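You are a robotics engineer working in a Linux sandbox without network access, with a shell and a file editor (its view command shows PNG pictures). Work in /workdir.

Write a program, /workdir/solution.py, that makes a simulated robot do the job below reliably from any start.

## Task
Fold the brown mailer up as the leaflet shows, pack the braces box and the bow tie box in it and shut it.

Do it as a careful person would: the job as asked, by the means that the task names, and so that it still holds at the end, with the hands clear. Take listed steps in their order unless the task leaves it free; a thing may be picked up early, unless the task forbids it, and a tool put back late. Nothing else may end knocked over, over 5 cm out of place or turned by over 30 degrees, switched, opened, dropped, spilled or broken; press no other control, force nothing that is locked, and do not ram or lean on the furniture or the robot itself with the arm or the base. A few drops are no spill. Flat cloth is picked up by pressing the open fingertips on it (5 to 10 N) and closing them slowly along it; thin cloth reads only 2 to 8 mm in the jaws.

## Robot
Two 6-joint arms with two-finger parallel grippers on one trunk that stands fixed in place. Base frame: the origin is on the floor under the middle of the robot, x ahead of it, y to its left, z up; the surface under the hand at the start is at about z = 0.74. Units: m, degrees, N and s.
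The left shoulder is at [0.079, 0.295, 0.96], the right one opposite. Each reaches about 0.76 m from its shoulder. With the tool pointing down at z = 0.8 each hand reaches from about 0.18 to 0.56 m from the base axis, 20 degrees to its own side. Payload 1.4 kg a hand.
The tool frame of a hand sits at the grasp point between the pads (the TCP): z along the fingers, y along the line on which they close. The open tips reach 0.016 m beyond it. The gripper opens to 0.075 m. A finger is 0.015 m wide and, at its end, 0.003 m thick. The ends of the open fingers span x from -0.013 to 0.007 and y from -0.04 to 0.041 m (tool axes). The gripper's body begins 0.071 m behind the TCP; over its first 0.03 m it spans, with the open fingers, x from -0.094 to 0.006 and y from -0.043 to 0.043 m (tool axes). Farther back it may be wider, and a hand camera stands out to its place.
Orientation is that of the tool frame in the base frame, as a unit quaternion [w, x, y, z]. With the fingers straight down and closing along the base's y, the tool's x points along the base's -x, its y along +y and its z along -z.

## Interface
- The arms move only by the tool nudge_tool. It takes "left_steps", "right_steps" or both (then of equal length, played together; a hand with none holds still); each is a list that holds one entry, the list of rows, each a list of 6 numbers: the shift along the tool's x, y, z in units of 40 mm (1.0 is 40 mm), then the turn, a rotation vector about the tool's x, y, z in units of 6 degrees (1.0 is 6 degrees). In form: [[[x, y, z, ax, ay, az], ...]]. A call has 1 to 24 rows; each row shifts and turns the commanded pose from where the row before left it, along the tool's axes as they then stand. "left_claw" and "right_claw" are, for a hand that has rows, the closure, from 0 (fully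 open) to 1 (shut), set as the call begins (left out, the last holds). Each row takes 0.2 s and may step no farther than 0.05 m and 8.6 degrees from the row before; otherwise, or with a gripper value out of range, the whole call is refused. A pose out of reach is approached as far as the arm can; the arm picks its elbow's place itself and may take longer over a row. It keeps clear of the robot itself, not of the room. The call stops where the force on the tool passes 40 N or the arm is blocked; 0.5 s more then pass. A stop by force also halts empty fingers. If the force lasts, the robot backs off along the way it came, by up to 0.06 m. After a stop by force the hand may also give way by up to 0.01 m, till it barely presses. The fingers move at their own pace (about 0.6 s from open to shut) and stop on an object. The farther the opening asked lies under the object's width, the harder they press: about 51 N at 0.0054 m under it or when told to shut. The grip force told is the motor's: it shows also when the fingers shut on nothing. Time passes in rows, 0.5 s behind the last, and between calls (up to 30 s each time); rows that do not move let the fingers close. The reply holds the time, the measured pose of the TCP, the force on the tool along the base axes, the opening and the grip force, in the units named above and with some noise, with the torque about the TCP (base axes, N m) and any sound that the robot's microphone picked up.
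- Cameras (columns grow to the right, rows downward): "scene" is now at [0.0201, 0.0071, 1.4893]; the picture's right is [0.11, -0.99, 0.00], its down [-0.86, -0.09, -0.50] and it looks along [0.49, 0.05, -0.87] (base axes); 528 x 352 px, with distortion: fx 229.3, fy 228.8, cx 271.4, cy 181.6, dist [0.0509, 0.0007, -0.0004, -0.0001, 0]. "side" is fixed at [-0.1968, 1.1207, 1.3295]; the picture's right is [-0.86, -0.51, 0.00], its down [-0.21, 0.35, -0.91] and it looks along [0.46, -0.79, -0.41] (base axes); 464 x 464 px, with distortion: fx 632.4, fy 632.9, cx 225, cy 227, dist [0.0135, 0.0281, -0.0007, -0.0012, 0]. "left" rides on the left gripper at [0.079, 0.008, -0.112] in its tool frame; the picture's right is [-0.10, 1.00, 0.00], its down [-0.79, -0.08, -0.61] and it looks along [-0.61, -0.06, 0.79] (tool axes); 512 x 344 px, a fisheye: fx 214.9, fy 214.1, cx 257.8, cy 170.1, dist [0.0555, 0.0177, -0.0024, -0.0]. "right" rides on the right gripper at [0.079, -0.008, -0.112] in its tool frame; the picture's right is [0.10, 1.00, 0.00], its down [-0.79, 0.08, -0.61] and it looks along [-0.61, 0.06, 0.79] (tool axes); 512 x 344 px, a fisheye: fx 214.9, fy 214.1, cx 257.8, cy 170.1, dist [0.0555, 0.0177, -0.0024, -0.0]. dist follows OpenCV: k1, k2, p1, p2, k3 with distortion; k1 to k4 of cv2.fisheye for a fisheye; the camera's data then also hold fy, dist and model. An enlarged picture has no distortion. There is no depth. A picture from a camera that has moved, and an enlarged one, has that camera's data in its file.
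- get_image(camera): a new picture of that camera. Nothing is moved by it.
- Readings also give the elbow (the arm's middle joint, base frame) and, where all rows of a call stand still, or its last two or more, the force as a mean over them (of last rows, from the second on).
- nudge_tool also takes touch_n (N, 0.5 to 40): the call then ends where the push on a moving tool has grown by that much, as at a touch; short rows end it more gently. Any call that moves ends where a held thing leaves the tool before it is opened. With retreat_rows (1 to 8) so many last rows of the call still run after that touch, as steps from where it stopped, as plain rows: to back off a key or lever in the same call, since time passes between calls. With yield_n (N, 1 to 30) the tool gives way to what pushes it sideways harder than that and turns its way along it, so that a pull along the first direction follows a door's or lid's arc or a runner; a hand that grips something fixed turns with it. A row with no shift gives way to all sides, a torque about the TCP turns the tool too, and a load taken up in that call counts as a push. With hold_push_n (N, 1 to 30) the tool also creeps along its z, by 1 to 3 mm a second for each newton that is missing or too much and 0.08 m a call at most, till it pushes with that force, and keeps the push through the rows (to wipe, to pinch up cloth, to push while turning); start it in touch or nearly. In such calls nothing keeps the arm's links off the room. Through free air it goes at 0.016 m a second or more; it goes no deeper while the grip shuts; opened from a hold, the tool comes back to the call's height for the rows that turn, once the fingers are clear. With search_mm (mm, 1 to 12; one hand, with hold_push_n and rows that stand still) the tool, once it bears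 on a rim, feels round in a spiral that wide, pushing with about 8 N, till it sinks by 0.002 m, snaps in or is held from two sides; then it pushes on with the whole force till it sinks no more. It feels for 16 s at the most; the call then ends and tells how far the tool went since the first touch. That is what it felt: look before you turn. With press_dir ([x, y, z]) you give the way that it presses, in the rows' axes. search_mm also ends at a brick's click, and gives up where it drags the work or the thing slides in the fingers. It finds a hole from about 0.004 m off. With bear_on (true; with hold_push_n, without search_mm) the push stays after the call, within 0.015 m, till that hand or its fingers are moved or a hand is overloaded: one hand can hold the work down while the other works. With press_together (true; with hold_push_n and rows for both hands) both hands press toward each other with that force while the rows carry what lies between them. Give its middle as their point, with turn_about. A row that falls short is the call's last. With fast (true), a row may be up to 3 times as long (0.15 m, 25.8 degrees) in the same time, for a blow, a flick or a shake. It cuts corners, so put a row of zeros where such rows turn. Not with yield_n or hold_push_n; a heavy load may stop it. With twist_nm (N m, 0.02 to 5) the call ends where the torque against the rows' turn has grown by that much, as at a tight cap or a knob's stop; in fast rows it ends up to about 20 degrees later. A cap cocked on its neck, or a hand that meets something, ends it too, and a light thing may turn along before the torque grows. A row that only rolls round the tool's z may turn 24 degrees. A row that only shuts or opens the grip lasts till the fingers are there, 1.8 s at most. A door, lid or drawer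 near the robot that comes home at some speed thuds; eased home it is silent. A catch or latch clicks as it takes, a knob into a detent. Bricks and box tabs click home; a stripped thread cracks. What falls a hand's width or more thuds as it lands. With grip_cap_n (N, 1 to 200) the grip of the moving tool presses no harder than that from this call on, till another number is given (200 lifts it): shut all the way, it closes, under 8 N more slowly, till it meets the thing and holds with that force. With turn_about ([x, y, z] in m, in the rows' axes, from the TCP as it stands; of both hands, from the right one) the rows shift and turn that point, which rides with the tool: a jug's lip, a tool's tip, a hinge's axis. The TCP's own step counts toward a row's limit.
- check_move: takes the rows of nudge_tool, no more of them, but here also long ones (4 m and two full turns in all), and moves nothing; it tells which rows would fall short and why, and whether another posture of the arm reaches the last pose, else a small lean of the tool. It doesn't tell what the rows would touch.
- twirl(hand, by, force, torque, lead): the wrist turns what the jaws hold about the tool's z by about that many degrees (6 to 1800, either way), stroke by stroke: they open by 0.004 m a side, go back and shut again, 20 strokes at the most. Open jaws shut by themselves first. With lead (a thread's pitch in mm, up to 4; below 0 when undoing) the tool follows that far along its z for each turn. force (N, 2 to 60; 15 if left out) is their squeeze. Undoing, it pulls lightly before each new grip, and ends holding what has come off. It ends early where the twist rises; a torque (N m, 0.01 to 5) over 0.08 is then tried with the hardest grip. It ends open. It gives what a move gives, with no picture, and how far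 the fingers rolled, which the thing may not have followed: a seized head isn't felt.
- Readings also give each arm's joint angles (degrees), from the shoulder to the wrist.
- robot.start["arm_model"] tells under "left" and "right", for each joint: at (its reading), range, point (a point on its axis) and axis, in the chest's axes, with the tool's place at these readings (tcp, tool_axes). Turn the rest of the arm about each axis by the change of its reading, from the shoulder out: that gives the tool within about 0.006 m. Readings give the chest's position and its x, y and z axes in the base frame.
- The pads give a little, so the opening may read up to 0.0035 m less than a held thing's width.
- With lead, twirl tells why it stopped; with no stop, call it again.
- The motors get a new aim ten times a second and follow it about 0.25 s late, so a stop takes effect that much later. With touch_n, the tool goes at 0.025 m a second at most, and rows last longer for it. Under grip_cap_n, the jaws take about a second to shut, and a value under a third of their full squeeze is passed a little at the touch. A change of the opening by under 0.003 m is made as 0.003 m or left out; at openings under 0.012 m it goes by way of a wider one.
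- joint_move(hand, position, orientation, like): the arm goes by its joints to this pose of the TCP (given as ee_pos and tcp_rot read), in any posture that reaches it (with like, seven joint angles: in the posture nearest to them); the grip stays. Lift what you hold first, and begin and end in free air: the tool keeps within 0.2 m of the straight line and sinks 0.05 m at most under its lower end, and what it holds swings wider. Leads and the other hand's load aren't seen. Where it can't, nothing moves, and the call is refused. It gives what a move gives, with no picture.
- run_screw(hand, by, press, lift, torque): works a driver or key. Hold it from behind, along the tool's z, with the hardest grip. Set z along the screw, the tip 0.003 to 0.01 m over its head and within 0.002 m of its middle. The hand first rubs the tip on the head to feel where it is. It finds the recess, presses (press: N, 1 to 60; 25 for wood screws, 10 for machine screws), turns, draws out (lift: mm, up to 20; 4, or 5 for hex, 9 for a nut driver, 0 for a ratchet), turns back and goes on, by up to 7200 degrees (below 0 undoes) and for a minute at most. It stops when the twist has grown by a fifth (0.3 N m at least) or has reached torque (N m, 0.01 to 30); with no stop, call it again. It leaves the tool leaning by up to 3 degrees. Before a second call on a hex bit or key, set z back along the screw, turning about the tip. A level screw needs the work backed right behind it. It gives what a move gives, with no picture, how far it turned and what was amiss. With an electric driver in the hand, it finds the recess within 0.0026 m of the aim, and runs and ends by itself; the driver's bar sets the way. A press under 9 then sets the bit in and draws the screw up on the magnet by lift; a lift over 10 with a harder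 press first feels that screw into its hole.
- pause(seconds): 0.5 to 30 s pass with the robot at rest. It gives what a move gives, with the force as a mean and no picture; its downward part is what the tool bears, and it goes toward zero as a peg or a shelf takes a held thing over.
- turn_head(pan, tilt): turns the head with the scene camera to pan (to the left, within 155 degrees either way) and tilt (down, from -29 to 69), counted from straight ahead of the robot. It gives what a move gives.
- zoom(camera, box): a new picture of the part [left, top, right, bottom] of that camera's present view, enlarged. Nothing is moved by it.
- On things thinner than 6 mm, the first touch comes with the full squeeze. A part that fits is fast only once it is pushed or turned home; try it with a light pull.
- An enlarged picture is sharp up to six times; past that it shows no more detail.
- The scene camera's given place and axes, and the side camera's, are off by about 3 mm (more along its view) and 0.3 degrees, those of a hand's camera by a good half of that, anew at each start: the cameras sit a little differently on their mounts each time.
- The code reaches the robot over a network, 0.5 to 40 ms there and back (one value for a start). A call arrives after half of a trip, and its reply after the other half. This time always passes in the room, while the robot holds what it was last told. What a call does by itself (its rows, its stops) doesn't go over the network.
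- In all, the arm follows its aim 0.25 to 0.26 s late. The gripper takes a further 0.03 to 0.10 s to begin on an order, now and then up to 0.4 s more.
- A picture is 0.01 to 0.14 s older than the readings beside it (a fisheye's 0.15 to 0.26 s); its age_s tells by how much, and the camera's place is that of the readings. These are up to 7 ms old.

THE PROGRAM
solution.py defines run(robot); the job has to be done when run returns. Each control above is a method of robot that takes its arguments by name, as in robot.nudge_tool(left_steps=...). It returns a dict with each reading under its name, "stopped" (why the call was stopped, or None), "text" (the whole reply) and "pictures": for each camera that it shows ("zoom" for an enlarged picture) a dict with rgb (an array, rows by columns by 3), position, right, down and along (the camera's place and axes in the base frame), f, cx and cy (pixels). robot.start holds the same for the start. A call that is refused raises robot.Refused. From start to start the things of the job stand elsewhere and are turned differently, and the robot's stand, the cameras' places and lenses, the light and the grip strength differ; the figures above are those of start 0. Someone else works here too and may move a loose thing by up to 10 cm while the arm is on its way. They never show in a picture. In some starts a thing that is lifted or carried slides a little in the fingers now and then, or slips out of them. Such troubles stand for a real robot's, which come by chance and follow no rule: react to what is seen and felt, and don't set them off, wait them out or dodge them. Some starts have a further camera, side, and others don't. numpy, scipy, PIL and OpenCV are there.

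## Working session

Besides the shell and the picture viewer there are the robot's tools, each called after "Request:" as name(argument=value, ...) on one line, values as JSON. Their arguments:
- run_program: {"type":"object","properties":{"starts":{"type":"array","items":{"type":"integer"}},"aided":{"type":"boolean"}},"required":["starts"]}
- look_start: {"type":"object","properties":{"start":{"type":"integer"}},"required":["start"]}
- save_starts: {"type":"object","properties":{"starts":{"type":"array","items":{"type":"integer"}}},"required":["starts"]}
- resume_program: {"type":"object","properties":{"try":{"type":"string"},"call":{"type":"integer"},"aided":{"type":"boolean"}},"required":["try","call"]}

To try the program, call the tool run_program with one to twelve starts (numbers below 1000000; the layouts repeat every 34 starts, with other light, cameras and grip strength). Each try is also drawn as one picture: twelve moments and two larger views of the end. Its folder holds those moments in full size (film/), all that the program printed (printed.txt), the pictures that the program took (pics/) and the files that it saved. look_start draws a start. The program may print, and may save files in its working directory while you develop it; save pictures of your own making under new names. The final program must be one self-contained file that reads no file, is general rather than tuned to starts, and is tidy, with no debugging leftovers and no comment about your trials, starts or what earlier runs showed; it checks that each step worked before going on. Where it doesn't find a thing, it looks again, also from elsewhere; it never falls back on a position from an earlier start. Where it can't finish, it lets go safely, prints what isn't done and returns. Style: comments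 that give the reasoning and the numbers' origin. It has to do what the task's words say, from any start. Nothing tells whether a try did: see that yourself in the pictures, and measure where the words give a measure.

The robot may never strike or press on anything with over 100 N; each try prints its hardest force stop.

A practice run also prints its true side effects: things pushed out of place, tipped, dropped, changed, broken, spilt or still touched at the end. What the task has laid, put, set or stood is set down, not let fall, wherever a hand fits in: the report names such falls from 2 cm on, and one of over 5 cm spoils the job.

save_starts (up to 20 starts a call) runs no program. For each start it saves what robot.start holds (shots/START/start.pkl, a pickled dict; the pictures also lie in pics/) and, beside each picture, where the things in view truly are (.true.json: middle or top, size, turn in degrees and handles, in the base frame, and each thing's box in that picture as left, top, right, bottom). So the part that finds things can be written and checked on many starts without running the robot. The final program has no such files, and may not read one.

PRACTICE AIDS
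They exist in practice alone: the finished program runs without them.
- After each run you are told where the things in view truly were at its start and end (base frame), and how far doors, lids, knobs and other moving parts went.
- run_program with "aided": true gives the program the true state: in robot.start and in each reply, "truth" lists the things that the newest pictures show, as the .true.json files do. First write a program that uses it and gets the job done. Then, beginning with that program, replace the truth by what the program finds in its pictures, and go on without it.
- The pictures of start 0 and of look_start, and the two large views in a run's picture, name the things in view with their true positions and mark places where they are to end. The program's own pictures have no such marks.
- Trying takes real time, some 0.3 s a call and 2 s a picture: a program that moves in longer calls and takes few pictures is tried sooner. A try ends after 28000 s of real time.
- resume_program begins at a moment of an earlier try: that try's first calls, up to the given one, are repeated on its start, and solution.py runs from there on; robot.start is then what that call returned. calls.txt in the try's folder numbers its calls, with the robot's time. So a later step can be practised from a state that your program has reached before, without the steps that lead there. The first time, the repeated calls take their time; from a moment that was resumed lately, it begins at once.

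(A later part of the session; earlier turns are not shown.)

Request:
run_program(starts=[126,127,128,129,130,131,132,133,134,135,136,137])

```text
start 126: the program ran to its end; ended at 926 s after 598 calls; force stops 0; side effects: none; picture: runs/145_start126/film.png
truly, at the start (base frame, m): brown mailer middle [0.359, 0.016, 0.741], turned -64.0 degrees; braces box middle [0.31, -0.264, 0.749], turned 125.0 degrees; brown mailer inside top [0.363, 0.017, 0.743], turned -64.0 degrees; bow tie box middle [0.415, 0.281, 0.749], turned 70.0 degrees; brown mailer left back ear middle [0.386, 0.157, 0.741], turned to 0.0 degrees (shut 90.0, open 0.0); brown mailer left outer wall middle [0.305, 0.127, 0.741], turned to -0.0 degrees (shut 90.0, open 0.0); brown mailer left wall top middle [0.29, 0.157, 0.741], turned to 0.0 degrees (shut 90.0, open 0.0); brown mailer left inner wall middle [0.275, 0.187, 0.741], turned to 0.0 degrees (shut 90.0, open 0.0); brown mailer left lid wing middle [0.469, 0.186, 0.741], turned to 0.0 degrees (shut 90.0, open 0.0); brown mailer back wall middle [0.438, 0.054, 0.741], turned to -0.0 degrees (shut 90.0, open 0.0); brown mailer left front ear middle [0.232, 0.081, 0.741], turned to -0.0 degrees (shut 90.0, open 0.0); brown mailer front wall middle [0.282, -0.023, 0.741], turned to 0.0 degrees (shut 90.0, open 0.0); brown mailer lid middle [0.514, 0.092, 0.741], turned to -0.0 degrees (shut 90.0, open 0.0); brown mailer right front ear middle [0.333, -0.125, 0.741], turned to -0.0 degrees (shut 90.0, open 0.0); brown mailer right outer wall middle [0.414, -0.096, 0.741], turned to -0.0 degrees (shut 90.0, open 0.0); brown mailer tuck flap middle [0.588, 0.128, 0.741], turned to -0.0 degrees (shut 90.0, open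 0.0)
truly, at the end (base frame, m): brown mailer middle [0.393, 0.002, 0.741], turned -93.0 degrees; braces box middle [0.39, -0.002, 0.752], turned -93.0 degrees; brown mailer inside top [0.397, 0.002, 0.743], turned -93.0 degrees; bow tie box middle [0.392, 0.003, 0.77], turned -94.0 degrees; brown mailer left wall top middle [0.397, 0.092, 0.802], turned to 91.0 degrees (shut 90.0, open 0.0); brown mailer left front ear middle [0.365, 0.094, 0.771], turned to 89.5 degrees (shut 90.0, open 0.0); brown mailer right wall top middle [0.388, -0.088, 0.803], turned to 82.2 degrees (shut 90.0, open 0.0); brown mailer left outer wall middle [0.397, 0.096, 0.772], turned to 89.6 degrees (shut 90.0, open 0.0); brown mailer left inner wall middle [0.397, 0.088, 0.772], turned to 88.3 degrees (shut 90.0, open 0.0); brown mailer left lid wing middle [0.397, 0.082, 0.778], turned to 96.0 degrees (shut 90.0, open 0.0); brown mailer right front ear middle [0.357, -0.086, 0.771], turned to 89.5 degrees (shut 90.0, open 0.0); brown mailer right outer wall middle [0.388, -0.091, 0.772], turned to 89.6 degrees (shut 90.0, open 0.0); brown mailer left back ear middle [0.428, 0.091, 0.77], turned to 89.5 degrees (shut 90.0, open 0.0); brown mailer right inner wall middle [0.389, -0.084, 0.773], turned to 97.0 degrees (shut 90.0, open 0.0); brown mailer right lid wing middle [0.389, -0.079, 0.778], turned to 92.8 degrees (shut 90.0, open 0.0); brown mailer right back ear middle [0.419, -0.089, 0.77], turned to 89.5 degrees (shut 90.0, open 0.0)
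truly, parts that move: brown mailer left back ear turns from 90 (shut) to 0 (open) degrees: 0 at the start, -47.7 to 139.6 on the way, 89.5 at the end; brown mailer left outer wall turns from 90 (shut) to 0 (open) degrees: -0 at the start, -0 to 90.4 on the way, 89.6 at the end; brown mailer left wall top turns from 90 (shut) to 0 (open) degrees: 0 at the start, 0 to 98.6 on the way, 91 at the end; brown mailer left inner wall turns from 90 (shut) to 0 (open) degrees: 0 at the start, -0.1 to 108.9 on the way, 88.3 at the end; brown mailer left lid wing turns from 90 (shut) to 0 (open) degrees: 0 at the start, 0 to 162.2 on the way, 96 at the end; brown mailer back wall turns from 90 (shut) to 0 (open) degrees: -0 at the start, -0.3 to 153.6 on the way, 91.3 at the end; brown mailer left front ear turns from 90 (shut) to 0 (open) degrees: -0 at the start, -4.2 to 148.6 on the way, 89.5 at the end; brown mailer front wall turns from 90 (shut) to 0 (open) degrees: 0 at the start, 0 to 140.3 on the way, 89.1 at the end
The mailer is folded, packed and shut.

start 127: the program ran to its end; ended at 945 s after 621 calls; force stops 1, the hardest at 40 N; side effects: none; picture: runs/145_start127/film.png
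truly, at the start (base frame, m): brown mailer middle [0.412, -0.033, 0.741], turned -60.0 degrees; braces box middle [0.482, -0.405, 0.749], turned 30.0 degrees; brown mailer inside top [0.416, -0.031, 0.743], turned -60.0 degrees; bow tie box middle [0.352, 0.284, 0.749], turned -55.0 degrees; brown mailer left wall top middle [0.334, 0.104, 0.741], turned to 0.0 degrees (shut 90.0, open 0.0); brown mailer left inner wall middle [0.318, 0.133, 0.741], turned to 0.0 degrees (shut 90.0, open 0.0); brown mailer left outer wall middle [0.351, 0.075, 0.741], turned to -0.0 degrees (shut 90.0, open 0.0); brown mailer left front ear middle [0.281, 0.024, 0.741], turned to -0.0 degrees (shut 90.0, open 0.0); brown mailer left back ear middle [0.43, 0.109, 0.741], turned to 0.0 degrees (shut 90.0, open 0.0); brown mailer front wall middle [0.337, -0.076, 0.741], turned to 0.0 degrees (shut 90.0, open 0.0); brown mailer back wall middle [0.488, 0.01, 0.741], turned to -0.0 degrees (shut 90.0, open 0.0); brown mailer left lid wing middle [0.511, 0.144, 0.741], turned to 0.0 degrees (shut 90.0, open 0.0); brown mailer lid middle [0.562, 0.053, 0.741], turned to -0.0 degrees (shut 90.0, open 0.0); brown mailer right front ear middle [0.395, -0.175, 0.741], turned to -0.0 degrees (shut 90.0, open 0.0); brown mailer right outer wall middle [0.474, -0.141, 0.741], turned to -0.0 degrees (shut 90.0, open 0.0); brown mailer right back ear middle [0.544, -0.09, 0.741], turned to 0.0 degrees (shut 90.0, open 0.0)
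truly, at the end (base frame, m): brown mailer middle [0.374, 0.002, 0.741], turned -93.0 degrees; braces box middle [0.376, 0.002, 0.752], turned 87.0 degrees; brown mailer inside top [0.378, 0.002, 0.743], turned -93.0 degrees; bow tie box middle [0.375, 0.002, 0.77], turned -93.0 degrees; brown mailer right wall top middle [0.37, -0.088, 0.803], turned to 88.5 degrees (shut 90.0, open 0.0); brown mailer left wall top middle [0.378, 0.092, 0.803], turned to 88.0 degrees (shut 90.0, open 0.0); brown mailer left front ear middle [0.347, 0.094, 0.771], turned to 89.5 degrees (shut 90.0, open 0.0); brown mailer right outer wall middle [0.37, -0.091, 0.772], turned to 89.5 degrees (shut 90.0, open 0.0); brown mailer right front ear middle [0.338, -0.086, 0.771], turned to 89.5 degrees (shut 90.0, open 0.0); brown mailer left outer wall middle [0.379, 0.096, 0.772], turned to 89.5 degrees (shut 90.0, open 0.0); brown mailer right inner wall middle [0.371, -0.084, 0.773], turned to 90.9 degrees (shut 90.0, open 0.0); brown mailer right lid wing middle [0.371, -0.078, 0.778], turned to 93.9 degrees (shut 90.0, open 0.0); brown mailer left inner wall middle [0.378, 0.088, 0.773], turned to 91.3 degrees (shut 90.0, open 0.0); brown mailer right back ear middle [0.401, -0.089, 0.77], turned to 89.5 degrees (shut 90.0, open 0.0); brown mailer left lid wing middle [0.379, 0.082, 0.778], turned to 94.3 degrees (shut 90.0, open 0.0); brown mailer left back ear middle [0.409, 0.091, 0.77], turned to 89.5 degrees (shut 90.0, open 0.0)
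truly, parts that move: brown mailer left wall top turns from 90 (shut) to 0 (open) degrees: 0 at the start, 0 to 98.9 on the way, 88 at the end; brown mailer left inner wall turns from 90 (shut) to 0 (open) degrees: 0 at the start, 0 to 109.5 on the way, 91.3 at the end; brown mailer left outer wall turns from 90 (shut) to 0 (open) degrees: -0 at the start, -0 to 90.4 on the way, 89.5 at the end; brown mailer left front ear turns from 90 (shut) to 0 (open) degrees: -0 at the start, -19.3 to 148.4 on the way, 89.5 at the end; brown mailer left back ear turns from 90 (shut) to 0 (open) degrees: 0 at the start, -47.9 to 140.4 on the way, 89.5 at the end; brown mailer front wall turns from 90 (shut) to 0 (open) degrees: 0 at the start, 0 to 146.3 on the way, 89.1 at the end; brown mailer back wall turns from 90 (shut) to 0 (open) degrees: -0 at the start, -0.2 to 153.8 on the way, 91.3 at the end; brown mailer left lid wing turns from 90 (shut) to 0 (open) degrees: 0 at the start, 0 to 160.1 on the way, 94.3 at the end
The mailer is folded, packed and shut.

start 128: the program ran to its end; ended at 963 s after 635 calls; force stops 1, the hardest at 40 N; side effects: none; picture: runs/145_start128/film.png
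truly, at the start (base frame, m): brown mailer middle [0.415, 0.09, 0.741], turned -143.0 degrees; braces box middle [0.402, -0.347, 0.749], turned -105.0 degrees; brown mailer inside top [0.417, 0.087, 0.743], turned -143.0 degrees; bow tie box middle [0.384, 0.373, 0.749], turned 151.0 degrees; brown mailer right inner wall middle [0.262, -0.025, 0.741], turned to 0.0 degrees (shut 90.0, open 0.0); brown mailer right wall top middle [0.289, -0.005, 0.741], turned to 0.0 degrees (shut 90.0, open 0.0); brown mailer right outer wall middle [0.316, 0.016, 0.741], turned to -0.0 degrees (shut 90.0, open 0.0); brown mailer right back ear middle [0.374, -0.047, 0.741], turned to 0.0 degrees (shut 90.0, open 0.0); brown mailer front wall middle [0.363, 0.159, 0.741], turned to 0.0 degrees (shut 90.0, open 0.0); brown mailer right lid wing middle [0.435, -0.111, 0.741], turned to 0.0 degrees (shut 90.0, open 0.0); brown mailer right front ear middle [0.272, 0.09, 0.741], turned to -0.0 degrees (shut 90.0, open 0.0); brown mailer left front ear middle [0.456, 0.227, 0.741], turned to -0.0 degrees (shut 90.0, open 0.0); brown mailer back wall middle [0.467, 0.02, 0.741], turned to -0.0 degrees (shut 90.0, open 0.0); brown mailer left outer wall middle [0.514, 0.164, 0.741], turned to -0.0 degrees (shut 90.0, open 0.0); brown mailer lid middle [0.518, -0.048, 0.741], turned to -0.0 degrees (shut 90.0, open 0.0); brown mailer left wall top middle [0.541, 0.185, 0.741], turned to 0.0 degrees (shut 90.0, open 0.0)
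truly, at the end (base frame, m): brown mailer middle [0.384, -0.001, 0.741], turned -91.0 degrees; braces box middle [0.383, -0.001, 0.752], turned -91.0 degrees; brown mailer inside top [0.388, -0.001, 0.743], turned -91.0 degrees; bow tie box middle [0.384, 0.005, 0.77], turned 88.0 degrees; brown mailer right wall top middle [0.382, -0.091, 0.803], turned to 83.6 degrees (shut 90.0, open 0.0); brown mailer left wall top middle [0.386, 0.09, 0.803], turned to 86.5 degrees (shut 90.0, open 0.0); brown mailer right front ear middle [0.35, -0.09, 0.771], turned to 89.5 degrees (shut 90.0, open 0.0); brown mailer right outer wall middle [0.382, -0.094, 0.772], turned to 89.6 degrees (shut 90.0, open 0.0); brown mailer left front ear middle [0.354, 0.09, 0.771], turned to 89.5 degrees (shut 90.0, open 0.0); brown mailer right inner wall middle [0.382, -0.087, 0.773], turned to 95.7 degrees (shut 90.0, open 0.0); brown mailer left outer wall middle [0.386, 0.093, 0.772], turned to 89.6 degrees (shut 90.0, open 0.0); brown mailer right lid wing middle [0.383, -0.081, 0.778], turned to 93.3 degrees (shut 90.0, open 0.0); brown mailer right back ear middle [0.413, -0.091, 0.77], turned to 89.5 degrees (shut 90.0, open 0.0); brown mailer left inner wall middle [0.386, 0.086, 0.773], turned to 92.8 degrees (shut 90.0, open 0.0); brown mailer left lid wing middle [0.386, 0.08, 0.778], turned to 93.0 degrees (shut 90.0, open 0.0); brown mailer left back ear middle [0.417, 0.089, 0.77], turned to 89.5 degrees (shut 90.0, open 0.0)
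truly, parts that move: brown mailer right inner wall turns from 90 (shut) to 0 (open) degrees: 0 at the start, -1.8 to 99 on the way, 95.7 at the end; brown mailer right wall top turns from 90 (shut) to 0 (open) degrees: 0 at the start, -0.1 to 98.5 on the way, 83.6 at the end; brown mailer right outer wall turns from 90 (shut) to 0 (open) degrees: -0 at the start, -0.2 to 90.4 on the way, 89.6 at the end; brown mailer right back ear turns from 90 (shut) to 0 (open) degrees: 0 at the start, -50.5 to 141.3 on the way, 89.5 at the end; brown mailer front wall turns from 90 (shut) to 0 (open) degrees: 0 at the start, 0 to 146.1 on the way, 89.1 at the end; brown mailer right lid wing turns from 90 (shut) to 0 (open) degrees: 0 at the start, 0 to 158.1 on the way, 93.3 at the end; brown mailer right front ear turns from 90 (shut) to 0 (open) degrees: -0 at the start, -26.7 to 149.7 on the way, 89.5 at the end; brown mailer left front ear turns from 90 (shut) to 0 (open) degrees: -0 at the start, -18.8 to 145 on the way, 89.5 at the end
The mailer is folded, packed and shut.

start 129: the program ran to its end; ended at 958 s after 619 calls; force stops 0; side effects: none; picture: runs/145_start129/film.png
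truly, at the start (base frame, m): brown mailer middle [0.444, -0.098, 0.741], turned -143.0 degrees; braces box middle [0.353, -0.501, 0.749], turned -168.0 degrees; brown mailer inside top [0.446, -0.101, 0.743], turned -143.0 degrees; bow tie box middle [0.364, 0.126, 0.749], turned -154.0 degrees; brown mailer right front ear middle [0.301, -0.099, 0.741], turned to -0.0 degrees (shut 90.0, open 0.0); brown mailer front wall middle [0.392, -0.029, 0.741], turned to 0.0 degrees (shut 90.0, open 0.0); brown mailer right inner wall middle [0.292, -0.213, 0.741], turned to 0.0 degrees (shut 90.0, open 0.0); brown mailer right back ear middle [0.404, -0.236, 0.741], turned to 0.0 degrees (shut 90.0, open 0.0); brown mailer right wall top middle [0.318, -0.193, 0.741], turned to 0.0 degrees (shut 90.0, open 0.0); brown mailer right outer wall middle [0.345, -0.173, 0.741], turned to -0.0 degrees (shut 90.0, open 0.0); brown mailer right lid wing middle [0.465, -0.299, 0.741], turned to 0.0 degrees (shut 90.0, open 0.0); brown mailer left front ear middle [0.484, 0.04, 0.741], turned to -0.0 degrees (shut 90.0, open 0.0); brown mailer back wall middle [0.497, -0.168, 0.741], turned to -0.0 degrees (shut 90.0, open 0.0); brown mailer lid middle [0.548, -0.236, 0.741], turned to -0.0 degrees (shut 90.0, open 0.0); brown mailer left outer wall middle [0.543, -0.023, 0.741], turned to -0.0 degrees (shut 90.0, open 0.0); brown mailer tuck flap middle [0.597, -0.301, 0.741], turned to -0.0 degrees (shut 90.0, open 0.0)
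truly, at the end (base frame, m): brown mailer middle [0.386, 0.009, 0.741], turned -93.0 degrees; braces box middle [0.385, 0.003, 0.752], turned -94.0 degrees; brown mailer inside top [0.39, 0.009, 0.743], turned -93.0 degrees; bow tie box middle [0.385, 0.008, 0.77], turned 86.0 degrees; brown mailer left wall top middle [0.391, 0.099, 0.803], turned to 83.6 degrees (shut 90.0, open 0.0); brown mailer left front ear middle [0.359, 0.101, 0.771], turned to 89.5 degrees (shut 90.0, open 0.0); brown mailer right wall top middle [0.38, -0.081, 0.803], turned to 88.7 degrees (shut 90.0, open 0.0); brown mailer left outer wall middle [0.392, 0.103, 0.772], turned to 89.6 degrees (shut 90.0, open 0.0); brown mailer left inner wall middle [0.391, 0.096, 0.773], turned to 95.7 degrees (shut 90.0, open 0.0); brown mailer left lid wing middle [0.391, 0.09, 0.778], turned to 93.5 degrees (shut 90.0, open 0.0); brown mailer right outer wall middle [0.38, -0.084, 0.772], turned to 89.5 degrees (shut 90.0, open 0.0); brown mailer right front ear middle [0.349, -0.079, 0.771], turned to 89.5 degrees (shut 90.0, open 0.0); brown mailer left back ear middle [0.422, 0.097, 0.77], turned to 89.5 degrees (shut 90.0, open 0.0); brown mailer right inner wall middle [0.381, -0.077, 0.773], turned to 90.6 degrees (shut 90.0, open 0.0); brown mailer right lid wing middle [0.382, -0.071, 0.778], turned to 93.1 degrees (shut 90.0, open 0.0); brown mailer right back ear middle [0.411, -0.083, 0.77], turned to 89.5 degrees (shut 90.0, open 0.0)
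truly, parts that move: brown mailer right front ear turns from 90 (shut) to 0 (open) degrees: -0 at the start, -22.3 to 144.8 on the way, 89.5 at the end; brown mailer front wall turns from 90 (shut) to 0 (open) degrees: 0 at the start, -0.1 to 144.4 on the way, 89.2 at the end; brown mailer right inner wall turns from 90 (shut) to 0 (open) degrees: 0 at the start, -2.1 to 109.4 on the way, 90.6 at the end; brown mailer right back ear turns from 90 (shut) to 0 (open) degrees: 0 at the start, -49.3 to 139.3 on the way, 89.5 at the end; brown mailer right wall top turns from 90 (shut) to 0 (open) degrees: 0 at the start, 0 to 97.5 on the way, 88.7 at the end; brown mailer right outer wall turns from 90 (shut) to 0 (open) degrees: -0 at the start, -0.2 to 90.4 on the way, 89.5 at the end; brown mailer right lid wing turns from 90 (shut) to 0 (open) degrees: 0 at the start, 0 to 157.6 on the way, 93.1 at the end; brown mailer left front ear turns from 90 (shut) to 0 (open) degrees: -0 at the start, -13.7 to 147.1 on the way, 89.5 at the end
The mailer is folded, packed and shut.

start 130: the program ran to its end; ended at 974 s after 637 calls; force stops 2, the hardest at 40 N; side effects: none; picture: runs/145_start130/film.png
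truly, at the start (base frame, m): brown mailer middle [0.462, -0.128, 0.741], turned -37.0 degrees; braces box middle [0.458, -0.461, 0.749], turned -90.0 degrees; brown mailer inside top [0.464, -0.124, 0.743], turned -37.0 degrees; bow tie box middle [0.357, 0.131, 0.749], turned -82.0 degrees; brown mailer front wall middle [0.409, -0.197, 0.741], turned to 0.0 degrees (shut 90.0, open 0.0); brown mailer left front ear middle [0.319, -0.126, 0.741], turned to -0.0 degrees (shut 90.0, open 0.0); brown mailer right front ear middle [0.501, -0.265, 0.741], turned to -0.0 degrees (shut 90.0, open 0.0); brown mailer left outer wall middle [0.363, -0.052, 0.741], turned to -0.0 degrees (shut 90.0, open 0.0); brown mailer left wall top middle [0.336, -0.032, 0.741], turned to 0.0 degrees (shut 90.0, open 0.0); brown mailer right outer wall middle [0.561, -0.203, 0.741], turned to -0.0 degrees (shut 90.0, open 0.0); brown mailer left inner wall middle [0.31, -0.012, 0.741], turned to 0.0 degrees (shut 90.0, open 0.0); brown mailer right wall top middle [0.587, -0.223, 0.741], turned to 0.0 degrees (shut 90.0, open 0.0); brown mailer back wall middle [0.515, -0.058, 0.741], turned to -0.0 degrees (shut 90.0, open 0.0); brown mailer right inner wall middle [0.614, -0.243, 0.741], turned to 0.0 degrees (shut 90.0, open 0.0); brown mailer left back ear middle [0.422, 0.01, 0.741], turned to 0.0 degrees (shut 90.0, open 0.0); brown mailer right back ear middle [0.605, -0.129, 0.741], turned to 0.0 degrees (shut 90.0, open 0.0)
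truly, at the end (base frame, m): brown mailer middle [0.369, 0.008, 0.741], turned -92.0 degrees; braces box middle [0.37, 0.008, 0.752], turned 88.0 degrees; brown mailer inside top [0.373, 0.008, 0.743], turned -92.0 degrees; bow tie box middle [0.367, 0.008, 0.77], turned -92.0 degrees; brown mailer left wall top middle [0.372, 0.098, 0.803], turned to 90.1 degrees (shut 90.0, open 0.0); brown mailer left front ear middle [0.34, 0.099, 0.771], turned to 89.5 degrees (shut 90.0, open 0.0); brown mailer left outer wall middle [0.372, 0.101, 0.772], turned to 89.5 degrees (shut 90.0, open 0.0); brown mailer right wall top middle [0.367, -0.082, 0.803], turned to 90.3 degrees (shut 90.0, open 0.0); brown mailer left inner wall middle [0.372, 0.094, 0.773], turned to 89.2 degrees (shut 90.0, open 0.0); brown mailer left lid wing middle [0.372, 0.088, 0.778], turned to 94.4 degrees (shut 90.0, open 0.0); brown mailer left back ear middle [0.403, 0.097, 0.77], turned to 89.5 degrees (shut 90.0, open 0.0); brown mailer right outer wall middle [0.367, -0.086, 0.772], turned to 89.5 degrees (shut 90.0, open 0.0); brown mailer right front ear middle [0.335, -0.081, 0.771], turned to 89.5 degrees (shut 90.0, open 0.0); brown mailer right inner wall middle [0.367, -0.078, 0.772], turned to 89.0 degrees (shut 90.0, open 0.0); brown mailer right lid wing middle [0.367, -0.073, 0.778], turned to 93.6 degrees (shut 90.0, open 0.0); brown mailer right back ear middle [0.397, -0.083, 0.77], turned to 89.5 degrees (shut 90.0, open 0.0)
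truly, parts that move: brown mailer front wall turns from 90 (shut) to 0 (open) degrees: 0 at the start, 0 to 144.9 on the way, 89.1 at the end; brown mailer left front ear turns from 90 (shut) to 0 (open) degrees: -0 at the start, -15.1 to 148.1 on the way, 89.5 at the end; brown mailer right front ear turns from 90 (shut) to 0 (open) degrees: -0 at the start, -23.2 to 148.9 on the way, 89.5 at the end; brown mailer left outer wall turns from 90 (shut) to 0 (open) degrees: -0 at the start, -0 to 90.4 on the way, 89.5 at the end; brown mailer left wall top turns from 90 (shut) to 0 (open) degrees: 0 at the start, -0.1 to 98.7 on the way, 90.1 at the end; brown mailer right outer wall turns from 90 (shut) to 0 (open) degrees: -0 at the start, -0.2 to 90.4 on the way, 89.5 at the end; brown mailer left inner wall turns from 90 (shut) to 0 (open) degrees: 0 at the start, 0 to 109 on the way, 89.2 at the end; brown mailer right wall top turns from 90 (shut) to 0 (open) degrees: 0 at the start, -0.1 to 97.7 on the way, 90.3 at the end
The mailer is folded, packed and shut.

start 131: the program ran to its end; ended at 987 s after 632 calls; force stops 2, the hardest at 40 N; side effects: none; picture: runs/145_start131/film.png
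truly, at the start (base frame, m): brown mailer middle [0.49, -0.205, 0.741], turned 38.0 degrees; braces box middle [0.405, -0.464, 0.749], turned -39.0 degrees; brown mailer inside top [0.488, -0.202, 0.743], turned 38.0 degrees; bow tie box middle [0.497, 0.14, 0.749], turned -120.0 degrees; brown mailer left inner wall middle [0.34, -0.323, 0.741], turned to 0.0 degrees (shut 90.0, open 0.0); brown mailer left wall top middle [0.366, -0.303, 0.741], turned to 0.0 degrees (shut 90.0, open 0.0); brown mailer left outer wall middle [0.393, -0.282, 0.741], turned to -0.0 degrees (shut 90.0, open 0.0); brown mailer left front ear middle [0.452, -0.344, 0.741], turned to -0.0 degrees (shut 90.0, open 0.0); brown mailer left back ear middle [0.347, -0.209, 0.741], turned to 0.0 degrees (shut 90.0, open 0.0); brown mailer tuck flap middle [0.334, -0.005, 0.741], turned to -0.0 degrees (shut 90.0, open 0.0)
truly, at the end (base frame, m): brown mailer middle [0.371, 0.002, 0.741], turned -91.0 degrees; braces box middle [0.369, 0.0, 0.752], turned 89.0 degrees; brown mailer inside top [0.375, 0.002, 0.743], turned -91.0 degrees; bow tie box middle [0.368, 0.003, 0.77], turned 89.0 degrees; brown mailer left wall top middle [0.373, 0.092, 0.803], turned to 82.3 degrees (shut 90.0, open 0.0); brown mailer right wall top middle [0.37, -0.088, 0.803], turned to 89.9 degrees (shut 90.0, open 0.0); brown mailer left front ear middle [0.341, 0.093, 0.771], turned to 89.5 degrees (shut 90.0, open 0.0); brown mailer left outer wall middle [0.373, 0.095, 0.772], turned to 89.6 degrees (shut 90.0, open 0.0); brown mailer right front ear middle [0.338, -0.088, 0.771], turned to 89.5 degrees (shut 90.0, open 0.0); brown mailer right outer wall middle [0.37, -0.092, 0.772], turned to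 89.5 degrees (shut 90.0, open 0.0); brown mailer left inner wall middle [0.373, 0.088, 0.773], turned to 97.0 degrees (shut 90.0, open 0.0); brown mailer left lid wing middle [0.373, 0.083, 0.778], turned to 93.6 degrees (shut 90.0, open 0.0); brown mailer right inner wall middle [0.37, -0.084, 0.773], turned to 89.4 degrees (shut 90.0, open 0.0); brown mailer left back ear middle [0.404, 0.091, 0.77], turned to 89.5 degrees (shut 90.0, open 0.0); brown mailer right lid wing middle [0.37, -0.078, 0.778], turned to 94.7 degrees (shut 90.0, open 0.0); brown mailer right back ear middle [0.4, -0.089, 0.77], turned to 89.5 degrees (shut 90.0, open 0.0)
truly, parts that move: brown mailer left inner wall turns from 90 (shut) to 0 (open) degrees: 0 at the start, -0.1 to 109.1 on the way, 97 at the end; brown mailer left wall top turns from 90 (shut) to 0 (open) degrees: 0 at the start, -0.1 to 98.4 on the way, 82.3 at the end; brown mailer left outer wall turns from 90 (shut) to 0 (open) degrees: -0 at the start, -0 to 90.4 on the way, 89.6 at the end; brown mailer left front ear turns from 90 (shut) to 0 (open) degrees: -0 at the start, -6.2 to 148.8 on the way, 89.5 at the end; brown mailer left back ear turns from 90 (shut) to 0 (open) degrees: 0 at the start, -47.1 to 137 on the way, 89.5 at the end; brown mailer tuck flap turns from 90 (shut) to 0 (open) degrees: -0 at the start, -0 to 143.4 on the way, 88.7 at the end; brown mailer front wall turns from 90 (shut) to 0 (open) degrees: 0 at the start, 0 to 141.3 on the way, 89.1 at the end; brown mailer left lid wing turns from 90 (shut) to 0 (open) degrees: 0 at the start, 0 to 158.3 on the way, 93.6 at the end
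The mailer is folded, packed and shut.

start 132: the program ran to its end; ended at 967 s after 623 calls; force stops 1, the hardest at 40 N; side effects: none; picture: runs/145_start132/film.png
truly, at the start (base frame, m): brown mailer middle [0.419, 0.064, 0.741], turned -123.0 degrees; braces box middle [0.486, -0.277, 0.749], turned 100.0 degrees; brown mailer inside top [0.422, 0.062, 0.743], turned -123.0 degrees; bow tie box middle [0.347, 0.428, 0.749], turned -67.0 degrees; brown mailer right inner wall middle [0.315, -0.097, 0.741], turned to 0.0 degrees (shut 90.0, open 0.0); brown mailer right wall top middle [0.333, -0.069, 0.741], turned to 0.0 degrees (shut 90.0, open 0.0); brown mailer right outer wall middle [0.352, -0.04, 0.741], turned to -0.0 degrees (shut 90.0, open 0.0); brown mailer right back ear middle [0.429, -0.079, 0.741], turned to 0.0 degrees (shut 90.0, open 0.0); brown mailer right front ear middle [0.284, 0.014, 0.741], turned to -0.0 degrees (shut 90.0, open 0.0); brown mailer right lid wing middle [0.508, -0.117, 0.741], turned to 0.0 degrees (shut 90.0, open 0.0); brown mailer back wall middle [0.492, 0.017, 0.741], turned to -0.0 degrees (shut 90.0, open 0.0); brown mailer front wall middle [0.346, 0.111, 0.741], turned to 0.0 degrees (shut 90.0, open 0.0); brown mailer left front ear middle [0.408, 0.207, 0.741], turned to -0.0 degrees (shut 90.0, open 0.0); brown mailer lid middle [0.564, -0.029, 0.741], turned to -0.0 degrees (shut 90.0, open 0.0); brown mailer left outer wall middle [0.485, 0.169, 0.741], turned to -0.0 degrees (shut 90.0, open 0.0); brown mailer left wall top middle [0.504, 0.197, 0.741], turned to 0.0 degrees (shut 90.0, open 0.0)
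truly, at the end (base frame, m): brown mailer middle [0.376, 0.002, 0.741], turned -91.0 degrees; brown mailer inside top [0.38, 0.002, 0.743], turned -91.0 degrees; bow tie box middle [0.375, 0.004, 0.77], turned -91.0 degrees; brown mailer left wall top middle [0.378, 0.092, 0.803], turned to 86.7 degrees (shut 90.0, open 0.0); brown mailer right wall top middle [0.374, -0.089, 0.803], turned to 81.9 degrees (shut 90.0, open 0.0); brown mailer left front ear middle [0.346, 0.092, 0.771], turned to 89.5 degrees (shut 90.0, open 0.0); brown mailer left outer wall middle [0.378, 0.095, 0.772], turned to 89.6 degrees (shut 90.0, open 0.0); brown mailer right outer wall middle [0.374, -0.092, 0.772], turned to 89.6 degrees (shut 90.0, open 0.0); brown mailer left inner wall middle [0.378, 0.088, 0.773], turned to 92.6 degrees (shut 90.0, open 0.0); brown mailer right inner wall middle [0.374, -0.085, 0.773], turned to 97.4 degrees (shut 90.0, open 0.0); brown mailer left lid wing middle [0.378, 0.082, 0.778], turned to 92.9 degrees (shut 90.0, open 0.0); brown mailer right lid wing middle [0.375, -0.079, 0.778], turned to 93.1 degrees (shut 90.0, open 0.0); brown mailer right back ear middle [0.405, -0.089, 0.77], turned to 89.5 degrees (shut 90.0, open 0.0); brown mailer left back ear middle [0.409, 0.091, 0.77], turned to 89.5 degrees (shut 90.0, open 0.0)
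truly, parts that move: brown mailer right inner wall turns from 90 (shut) to 0 (open) degrees: 0 at the start, -1.9 to 111 on the way, 97.4 at the end; brown mailer right wall top turns from 90 (shut) to 0 (open) degrees: 0 at the start, -0.1 to 98 on the way, 81.9 at the end; brown mailer right outer wall turns from 90 (shut) to 0 (open) degrees: -0 at the start, -0.3 to 90.4 on the way, 89.6 at the end; brown mailer right back ear turns from 90 (shut) to 0 (open) degrees: 0 at the start, -51.3 to 138.8 on the way, 89.5 at the end; brown mailer right front ear turns from 90 (shut) to 0 (open) degrees: -0 at the start, -29.9 to 149.8 on the way, 89.5 at the end; brown mailer right lid wing turns from 90 (shut) to 0 (open) degrees: 0 at the start, 0 to 157.7 on the way, 93.1 at the end; brown mailer back wall turns from 90 (shut) to 0 (open) degrees: -0 at the start, -0.2 to 153.9 on the way, 91.2 at the end; brown mailer front wall turns from 90 (shut) to 0 (open) degrees: 0 at the start, 0 to 147.6 on the way, 89.1 at the end
The mailer is folded, packed and shut.

start 133: the program ran to its end; ended at 973 s after 639 calls; force stops 0; side effects: none; picture: runs/145_start133/film.png
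truly, at the start (base frame, m): brown mailer middle [0.484, -0.001, 0.741], turned 48.0 degrees; braces box middle [0.537, -0.365, 0.749], turned 27.0 degrees; brown mailer inside top [0.481, 0.001, 0.743], turned 48.0 degrees; bow tie box middle [0.558, 0.281, 0.749], turned 30.0 degrees; brown mailer tuck flap middle [0.295, 0.169, 0.741], turned to -0.0 degrees (shut 90.0, open 0.0); brown mailer right lid wing middle [0.425, 0.192, 0.741], turned to 0.0 degrees (shut 90.0, open 0.0); brown mailer lid middle [0.356, 0.114, 0.741], turned to -0.0 degrees (shut 90.0, open 0.0); brown mailer left inner wall middle [0.356, -0.143, 0.741], turned to 0.0 degrees (shut 90.0, open 0.0); brown mailer right back ear middle [0.497, 0.141, 0.741], turned to 0.0 degrees (shut 90.0, open 0.0)
truly, at the end (base frame, m): brown mailer middle [0.389, -0.002, 0.741], turned -92.0 degrees; braces box middle [0.386, -0.005, 0.752], turned 87.0 degrees; brown mailer inside top [0.393, -0.002, 0.743], turned -92.0 degrees; bow tie box middle [0.387, 0.001, 0.77], turned -92.0 degrees; brown mailer right wall top middle [0.385, -0.092, 0.803], turned to 82.1 degrees (shut 90.0, open 0.0); brown mailer left wall top middle [0.392, 0.088, 0.803], turned to 87.2 degrees (shut 90.0, open 0.0); brown mailer right front ear middle [0.353, -0.09, 0.771], turned to 89.5 degrees (shut 90.0, open 0.0); brown mailer right outer wall middle [0.385, -0.095, 0.772], turned to 89.6 degrees (shut 90.0, open 0.0); brown mailer left front ear middle [0.36, 0.09, 0.771], turned to 89.5 degrees (shut 90.0, open 0.0); brown mailer left outer wall middle [0.392, 0.092, 0.772], turned to 89.6 degrees (shut 90.0, open 0.0); brown mailer right inner wall middle [0.385, -0.088, 0.773], turned to 97.1 degrees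 (shut 90.0, open 0.0); brown mailer right lid wing middle [0.386, -0.083, 0.778], turned to 92.1 degrees (shut 90.0, open 0.0); brown mailer right back ear middle [0.416, -0.093, 0.77], turned to 89.5 degrees (shut 90.0, open 0.0); brown mailer left inner wall middle [0.392, 0.085, 0.773], turned to 92.1 degrees (shut 90.0, open 0.0); brown mailer left lid wing middle [0.392, 0.079, 0.778], turned to 92.0 degrees (shut 90.0, open 0.0); brown mailer left back ear middle [0.423, 0.087, 0.77], turned to 89.5 degrees (shut 90.0, open 0.0)
truly, parts that move: brown mailer tuck flap turns from 90 (shut) to 0 (open) degrees: -0 at the start, -0 to 144.3 on the way, 88.5 at the end; brown mailer right lid wing turns from 90 (shut) to 0 (open) degrees: 0 at the start, 0 to 156.2 on the way, 92.1 at the end; brown mailer lid turns from 90 (shut) to 0 (open) degrees: -0 at the start, -75.4 to 91.2 on the way, 91.1 at the end; brown mailer left inner wall turns from 90 (shut) to 0 (open) degrees: 0 at the start, -0.1 to 108.1 on the way, 92.1 at the end; brown mailer right back ear turns from 90 (shut) to 0 (open) degrees: 0 at the start, -51.5 to 142 on the way, 89.5 at the end; brown mailer left wall top turns from 90 (shut) to 0 (open) degrees: 0 at the start, 0 to 98.3 on the way, 87.2 at the end; brown mailer left front ear turns from 90 (shut) to 0 (open) degrees: -0 at the start, -6.5 to 149 on the way, 89.5 at the end; brown mailer left outer wall turns from 90 (shut) to 0 (open) degrees: -0 at the start, -0.1 to 90.4 on the way, 89.6 at the end
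The mailer is folded, packed and shut.

start 134: the program ran to its end; ended at 951 s after 609 calls; force stops 0; side effects: none; picture: runs/145_start134/film.png
truly, at the start (base frame, m): brown mailer middle [0.472, 0.026, 0.741], turned -132.0 degrees; braces box middle [0.518, -0.405, 0.749], turned 131.0 degrees; brown mailer inside top [0.475, 0.024, 0.743], turned -132.0 degrees; bow tie box middle [0.622, 0.286, 0.749], turned -94.0 degrees; brown mailer right inner wall middle [0.344, -0.116, 0.741], turned to 0.0 degrees (shut 90.0, open 0.0); brown mailer right wall top middle [0.366, -0.091, 0.741], turned to 0.0 degrees (shut 90.0, open 0.0); brown mailer right outer wall middle [0.389, -0.066, 0.741], turned to -0.0 degrees (shut 90.0, open 0.0); brown mailer right back ear middle [0.459, -0.116, 0.741], turned to 0.0 degrees (shut 90.0, open 0.0); brown mailer right front ear middle [0.331, -0.002, 0.741], turned to -0.0 degrees (shut 90.0, open 0.0); brown mailer right lid wing middle [0.531, -0.167, 0.741], turned to 0.0 degrees (shut 90.0, open 0.0); brown mailer back wall middle [0.537, -0.032, 0.741], turned to -0.0 degrees (shut 90.0, open 0.0); brown mailer lid middle [0.6, -0.089, 0.741], turned to -0.0 degrees (shut 90.0, open 0.0); brown mailer front wall middle [0.407, 0.084, 0.741], turned to 0.0 degrees (shut 90.0, open 0.0); brown mailer tuck flap middle [0.661, -0.144, 0.741], turned to -0.0 degrees (shut 90.0, open 0.0); brown mailer left back ear middle [0.612, 0.054, 0.741], turned to 0.0 degrees (shut 90.0, open 0.0); brown mailer left lid wing middle [0.67, -0.012, 0.741], turned to 0.0 degrees (shut 90.0, open 0.0)
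truly, at the end (base frame, m): brown mailer middle [0.369, -0.006, 0.741], turned -92.0 degrees; braces box middle [0.368, -0.007, 0.752], turned -92.0 degrees; brown mailer inside top [0.373, -0.006, 0.743], turned -92.0 degrees; bow tie box middle [0.369, -0.002, 0.77], turned 88.0 degrees; brown mailer right wall top middle [0.366, -0.096, 0.803], turned to 82.3 degrees (shut 90.0, open 0.0); brown mailer left wall top middle [0.372, 0.084, 0.803], turned to 82.7 degrees (shut 90.0, open 0.0); brown mailer right front ear middle [0.334, -0.095, 0.771], turned to 89.5 degrees (shut 90.0, open 0.0); brown mailer right outer wall middle [0.366, -0.099, 0.772], turned to 89.6 degrees (shut 90.0, open 0.0); brown mailer left front ear middle [0.34, 0.085, 0.771], turned to 89.5 degrees (shut 90.0, open 0.0); brown mailer left outer wall middle [0.372, 0.088, 0.772], turned to 89.6 degrees (shut 90.0, open 0.0); brown mailer right inner wall middle [0.366, -0.092, 0.773], turned to 96.9 degrees (shut 90.0, open 0.0); brown mailer right lid wing middle [0.366, -0.087, 0.778], turned to 92.8 degrees (shut 90.0, open 0.0); brown mailer left inner wall middle [0.372, 0.081, 0.773], turned to 96.6 degrees (shut 90.0, open 0.0); brown mailer right back ear middle [0.397, -0.097, 0.77], turned to 89.5 degrees (shut 90.0, open 0.0); brown mailer left lid wing middle [0.372, 0.075, 0.778], turned to 93.1 degrees (shut 90.0, open 0.0); brown mailer left back ear middle [0.403, 0.083, 0.77], turned to 89.5 degrees (shut 90.0, open 0.0)
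truly, parts that move: brown mailer right inner wall turns from 90 (shut) to 0 (open) degrees: 0 at the start, -1.8 to 113.4 on the way, 96.9 at the end; brown mailer right wall top turns from 90 (shut) to 0 (open) degrees: 0 at the start, -0.1 to 98 on the way, 82.3 at the end; brown mailer right outer wall turns from 90 (shut) to 0 (open) degrees: -0 at the start, -0.2 to 90.4 on the way, 89.6 at the end; brown mailer right back ear turns from 90 (shut) to 0 (open) degrees: 0 at the start, -48.1 to 139.9 on the way, 89.5 at the end; brown mailer right front ear turns from 90 (shut) to 0 (open) degrees: -0 at the start, -20.1 to 148 on the way, 89.5 at the end; brown mailer right lid wing turns from 90 (shut) to 0 (open) degrees: 0 at the start, 0 to 157.8 on the way, 92.8 at the end; brown mailer back wall turns from 90 (shut) to 0 (open) degrees: -0 at the start, -0.3 to 153.1 on the way, 91.2 at the end; brown mailer lid turns from 90 (shut) to 0 (open) degrees: -0 at the start, -75.9 to 91.2 on the way, 90.8 at the end
The mailer is folded, packed and shut.

start 135: the program ran to its end; ended at 916 s after 590 calls; force stops 0; side effects: none; picture: runs/145_start135/film.png
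truly, at the start (base frame, m): brown mailer middle [0.35, -0.066, 0.741], turned -94.0 degrees; braces box middle [0.349, -0.449, 0.749], turned 81.0 degrees; brown mailer inside top [0.354, -0.066, 0.743], turned -94.0 degrees; bow tie box middle [0.418, 0.261, 0.749], turned -157.0 degrees; brown mailer right inner wall middle [0.336, -0.256, 0.741], turned to 0.0 degrees (shut 90.0, open 0.0); brown mailer right wall top middle [0.338, -0.223, 0.741], turned to 0.0 degrees (shut 90.0, open 0.0); brown mailer right outer wall middle [0.341, -0.189, 0.741], turned to -0.0 degrees (shut 90.0, open 0.0); brown mailer right back ear middle [0.427, -0.187, 0.741], turned to 0.0 degrees (shut 90.0, open 0.0); brown mailer right front ear middle [0.256, -0.174, 0.741], turned to -0.0 degrees (shut 90.0, open 0.0); brown mailer right lid wing middle [0.515, -0.183, 0.741], turned to 0.0 degrees (shut 90.0, open 0.0); brown mailer back wall middle [0.437, -0.072, 0.741], turned to -0.0 degrees (shut 90.0, open 0.0); brown mailer front wall middle [0.263, -0.059, 0.741], turned to -0.0 degrees (shut 90.0, open 0.0); brown mailer lid middle [0.522, -0.079, 0.741], turned to -0.0 degrees (shut 90.0, open 0.0); brown mailer left inner wall middle [0.364, 0.125, 0.741], turned to 0.0 degrees (shut 90.0, open 0.0); brown mailer left outer wall middle [0.359, 0.058, 0.741], turned to -0.0 degrees (shut 90.0, open 0.0); brown mailer left back ear middle [0.444, 0.043, 0.741], turned to 0.0 degrees (shut 90.0, open 0.0)
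truly, at the end (base frame, m): brown mailer middle [0.376, 0.001, 0.741], turned -91.0 degrees; braces box middle [0.375, 0.002, 0.752], turned 90.0 degrees; brown mailer inside top [0.38, 0.001, 0.743], turned -91.0 degrees; bow tie box middle [0.375, -0.001, 0.77], turned 90.0 degrees; brown mailer right wall top middle [0.376, -0.089, 0.803], turned to 81.9 degrees (shut 90.0, open 0.0); brown mailer left wall top middle [0.377, 0.091, 0.803], turned to 84.5 degrees (shut 90.0, open 0.0); brown mailer left front ear middle [0.345, 0.091, 0.771], turned to 89.5 degrees (shut 90.0, open 0.0); brown mailer right front ear middle [0.344, -0.089, 0.771], turned to 89.5 degrees (shut 90.0, open 0.0); brown mailer right outer wall middle [0.375, -0.093, 0.772], turned to 89.6 degrees (shut 90.0, open 0.0); brown mailer left outer wall middle [0.377, 0.094, 0.772], turned to 89.6 degrees (shut 90.0, open 0.0); brown mailer right inner wall middle [0.376, -0.085, 0.773], turned to 97.3 degrees (shut 90.0, open 0.0); brown mailer left inner wall middle [0.377, 0.087, 0.773], turned to 94.8 degrees (shut 90.0, open 0.0); brown mailer right lid wing middle [0.376, -0.08, 0.778], turned to 93.3 degrees (shut 90.0, open 0.0); brown mailer left lid wing middle [0.378, 0.082, 0.778], turned to 93.2 degrees (shut 90.0, open 0.0); brown mailer right back ear middle [0.406, -0.089, 0.77], turned to 89.5 degrees (shut 90.0, open 0.0); brown mailer left back ear middle [0.408, 0.091, 0.77], turned to 89.5 degrees (shut 90.0, open 0.0)
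truly, parts that move: brown mailer right inner wall turns from 90 (shut) to 0 (open) degrees: 0 at the start, -2.1 to 111.6 on the way, 97.3 at the end; brown mailer right wall top turns from 90 (shut) to 0 (open) degrees: 0 at the start, -0.1 to 98.5 on the way, 81.9 at the end; brown mailer right outer wall turns from 90 (shut) to 0 (open) degrees: -0 at the start, -0.2 to 90.4 on the way, 89.6 at the end; brown mailer right back ear turns from 90 (shut) to 0 (open) degrees: 0 at the start, -49.8 to 141 on the way, 89.5 at the end; brown mailer right front ear turns from 90 (shut) to 0 (open) degrees: -0 at the start, -27.9 to 149.1 on the way, 89.5 at the end; brown mailer right lid wing turns from 90 (shut) to 0 (open) degrees: 0 at the start, 0 to 158 on the way, 93.3 at the end; brown mailer back wall turns from 90 (shut) to 0 (open) degrees: -0 at the start, -0.2 to 153.5 on the way, 91.2 at the end; brown mailer front wall turns from 90 (shut) to 0 (open) degrees: -0 at the start, -0 to 146.6 on the way, 89.2 at the end
The mailer is folded, packed and shut.

start 136: the program ran to its end; ended at 954 s after 612 calls; force stops 0; side effects: none; picture: runs/145_start136/film.png
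truly, at the start (base frame, m): brown mailer middle [0.463, 0.097, 0.741], turned -152.0 degrees; braces box middle [0.426, -0.341, 0.749], turned 78.0 degrees; brown mailer inside top [0.465, 0.094, 0.743], turned -152.0 degrees; bow tie box middle [0.434, 0.474, 0.749], turned 112.0 degrees; brown mailer right front ear middle [0.321, 0.119, 0.741], turned to -0.0 degrees (shut 90.0, open 0.0); brown mailer front wall middle [0.422, 0.174, 0.741], turned to 0.0 degrees (shut 90.0, open 0.0); brown mailer right outer wall middle [0.353, 0.039, 0.741], turned to -0.0 degrees (shut 90.0, open 0.0); brown mailer right wall top middle [0.323, 0.024, 0.741], turned to 0.0 degrees (shut 90.0, open 0.0); brown mailer left front ear middle [0.524, 0.227, 0.741], turned to -0.0 degrees (shut 90.0, open 0.0); brown mailer right inner wall middle [0.294, 0.008, 0.741], turned to 0.0 degrees (shut 90.0, open 0.0); brown mailer left outer wall middle [0.572, 0.155, 0.741], turned to -0.0 degrees (shut 90.0, open 0.0); brown mailer right back ear middle [0.401, -0.032, 0.741], turned to 0.0 degrees (shut 90.0, open 0.0); brown mailer back wall middle [0.503, 0.02, 0.741], turned to -0.0 degrees (shut 90.0, open 0.0); brown mailer left wall top middle [0.602, 0.171, 0.741], turned to 0.0 degrees (shut 90.0, open 0.0); brown mailer left inner wall middle [0.632, 0.187, 0.741], turned to 0.0 degrees (shut 90.0, open 0.0); brown mailer left back ear middle [0.604, 0.075, 0.741], turned to 0.0 degrees (shut 90.0, open 0.0)
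truly, at the end (base frame, m): brown mailer middle [0.378, 0.002, 0.741], turned -93.0 degrees; braces box middle [0.376, 0.0, 0.752], turned 87.0 degrees; brown mailer inside top [0.382, 0.002, 0.743], turned -93.0 degrees; bow tie box middle [0.378, 0.004, 0.77], turned 86.0 degrees; brown mailer right wall top middle [0.374, -0.088, 0.803], turned to 90.3 degrees (shut 90.0, open 0.0); brown mailer left wall top middle [0.383, 0.092, 0.802], turned to 91.1 degrees (shut 90.0, open 0.0); brown mailer left front ear middle [0.351, 0.093, 0.771], turned to 89.5 degrees (shut 90.0, open 0.0); brown mailer right outer wall middle [0.373, -0.092, 0.772], turned to 89.5 degrees (shut 90.0, open 0.0); brown mailer left outer wall middle [0.383, 0.095, 0.772], turned to 89.6 degrees (shut 90.0, open 0.0); brown mailer right front ear middle [0.342, -0.087, 0.771], turned to 89.5 degrees (shut 90.0, open 0.0); brown mailer right inner wall middle [0.374, -0.084, 0.772], turned to 89.1 degrees (shut 90.0, open 0.0); brown mailer left inner wall middle [0.383, 0.088, 0.772], turned to 88.2 degrees (shut 90.0, open 0.0); brown mailer left lid wing middle [0.383, 0.083, 0.778], turned to 92.2 degrees (shut 90.0, open 0.0); brown mailer right lid wing middle [0.375, -0.079, 0.778], turned to 93.0 degrees (shut 90.0, open 0.0); brown mailer right back ear middle [0.404, -0.09, 0.77], turned to 89.5 degrees (shut 90.0, open 0.0); brown mailer left back ear middle [0.414, 0.09, 0.77], turned to 89.5 degrees (shut 90.0, open 0.0)
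truly, parts that move: brown mailer right front ear turns from 90 (shut) to 0 (open) degrees: -0 at the start, -27.7 to 151.9 on the way, 89.5 at the end; brown mailer front wall turns from 90 (shut) to 0 (open) degrees: 0 at the start, 0 to 146.5 on the way, 89.1 at the end; brown mailer right outer wall turns from 90 (shut) to 0 (open) degrees: -0 at the start, -0.2 to 90.4 on the way, 89.5 at the end; brown mailer right wall top turns from 90 (shut) to 0 (open) degrees: 0 at the start, 0 to 98.8 on the way, 90.3 at the end; brown mailer left front ear turns from 90 (shut) to 0 (open) degrees: -0 at the start, -20.1 to 147.2 on the way, 89.5 at the end; brown mailer right inner wall turns from 90 (shut) to 0 (open) degrees: 0 at the start, -2.2 to 109.3 on the way, 89.1 at the end; brown mailer left outer wall turns from 90 (shut) to 0 (open) degrees: -0 at the start, -0 to 90.4 on the way, 89.6 at the end; brown mailer right back ear turns from 90 (shut) to 0 (open) degrees: 0 at the start, -49.9 to 137.8 on the way, 89.5 at the end
The mailer is folded, packed and shut.

start 137: the program ran to its end; ended at 974 s after 631 calls; force stops 0; side effects: none; picture: runs/145_start137/film.png
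truly, at the start (base frame, m): brown mailer middle [0.502, -0.087, 0.741], turned 58.0 degrees; braces box middle [0.561, -0.458, 0.749], turned 61.0 degrees; brown mailer inside top [0.499, -0.084, 0.743], turned 58.0 degrees; bow tie box middle [0.417, 0.412, 0.749], turned -70.0 degrees; brown mailer left inner wall middle [0.401, -0.249, 0.741], turned to 0.0 degrees (shut 90.0, open 0.0); brown mailer right lid wing middle [0.41, 0.093, 0.741], turned to 0.0 degrees (shut 90.0, open 0.0); brown mailer left wall top middle [0.419, -0.221, 0.741], turned to 0.0 degrees (shut 90.0, open 0.0); brown mailer tuck flap middle [0.286, 0.047, 0.741], turned to -0.0 degrees (shut 90.0, open 0.0)
truly, at the end (base frame, m): brown mailer middle [0.376, -0.01, 0.741], turned -93.0 degrees; braces box middle [0.377, -0.01, 0.752], turned 87.0 degrees; brown mailer inside top [0.38, -0.011, 0.743], turned -93.0 degrees; bow tie box middle [0.375, -0.007, 0.77], turned -94.0 degrees; brown mailer right wall top middle [0.371, -0.1, 0.803], turned to 81.8 degrees (shut 90.0, open 0.0); brown mailer left wall top middle [0.381, 0.08, 0.803], turned to 82.2 degrees (shut 90.0, open 0.0); brown mailer right front ear middle [0.339, -0.099, 0.771], turned to 89.5 degrees (shut 90.0, open 0.0); brown mailer right outer wall middle [0.371, -0.104, 0.772], turned to 89.6 degrees (shut 90.0, open 0.0); brown mailer left front ear middle [0.349, 0.081, 0.771], turned to 89.5 degrees (shut 90.0, open 0.0); brown mailer left outer wall middle [0.381, 0.083, 0.772], turned to 89.6 degrees (shut 90.0, open 0.0); brown mailer right inner wall middle [0.371, -0.097, 0.773], turned to 97.5 degrees (shut 90.0, open 0.0); brown mailer left inner wall middle [0.381, 0.076, 0.773], turned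 to 97.1 degrees (shut 90.0, open 0.0); brown mailer right lid wing middle [0.372, -0.091, 0.778], turned to 93.3 degrees (shut 90.0, open 0.0); brown mailer right back ear middle [0.402, -0.102, 0.77], turned to 89.5 degrees (shut 90.0, open 0.0); brown mailer left lid wing middle [0.381, 0.069, 0.778], turned to 95.3 degrees (shut 90.0, open 0.0); brown mailer left back ear middle [0.412, 0.078, 0.77], turned to 89.5 degrees (shut 90.0, open 0.0)
truly, parts that move: brown mailer left inner wall turns from 90 (shut) to 0 (open) degrees: 0 at the start, 0 to 109.6 on the way, 97.1 at the end; brown mailer right lid wing turns from 90 (shut) to 0 (open) degrees: 0 at the start, 0 to 158.6 on the way, 93.3 at the end; brown mailer left wall top turns from 90 (shut) to 0 (open) degrees: 0 at the start, -0.1 to 98.6 on the way, 82.2 at the end; brown mailer tuck flap turns from 90 (shut) to 0 (open) degrees: -0 at the start, -0 to 143.7 on the way, 88.4 at the end; brown mailer left outer wall turns from 90 (shut) to 0 (open) degrees: -0 at the start, -0 to 90.4 on the way, 89.6 at the end; brown mailer left front ear turns from 90 (shut) to 0 (open) degrees: -0 at the start, -4.9 to 147.7 on the way, 89.5 at the end; brown mailer left back ear turns from 90 (shut) to 0 (open) degrees: 0 at the start, -48.7 to 142.5 on the way, 89.5 at the end; brown mailer back wall turns from 90 (shut) to 0 (open) degrees: -0 at the start, -0.2 to 153.8 on the way, 91.2 at the end
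The mailer is folded, packed and shut.
```

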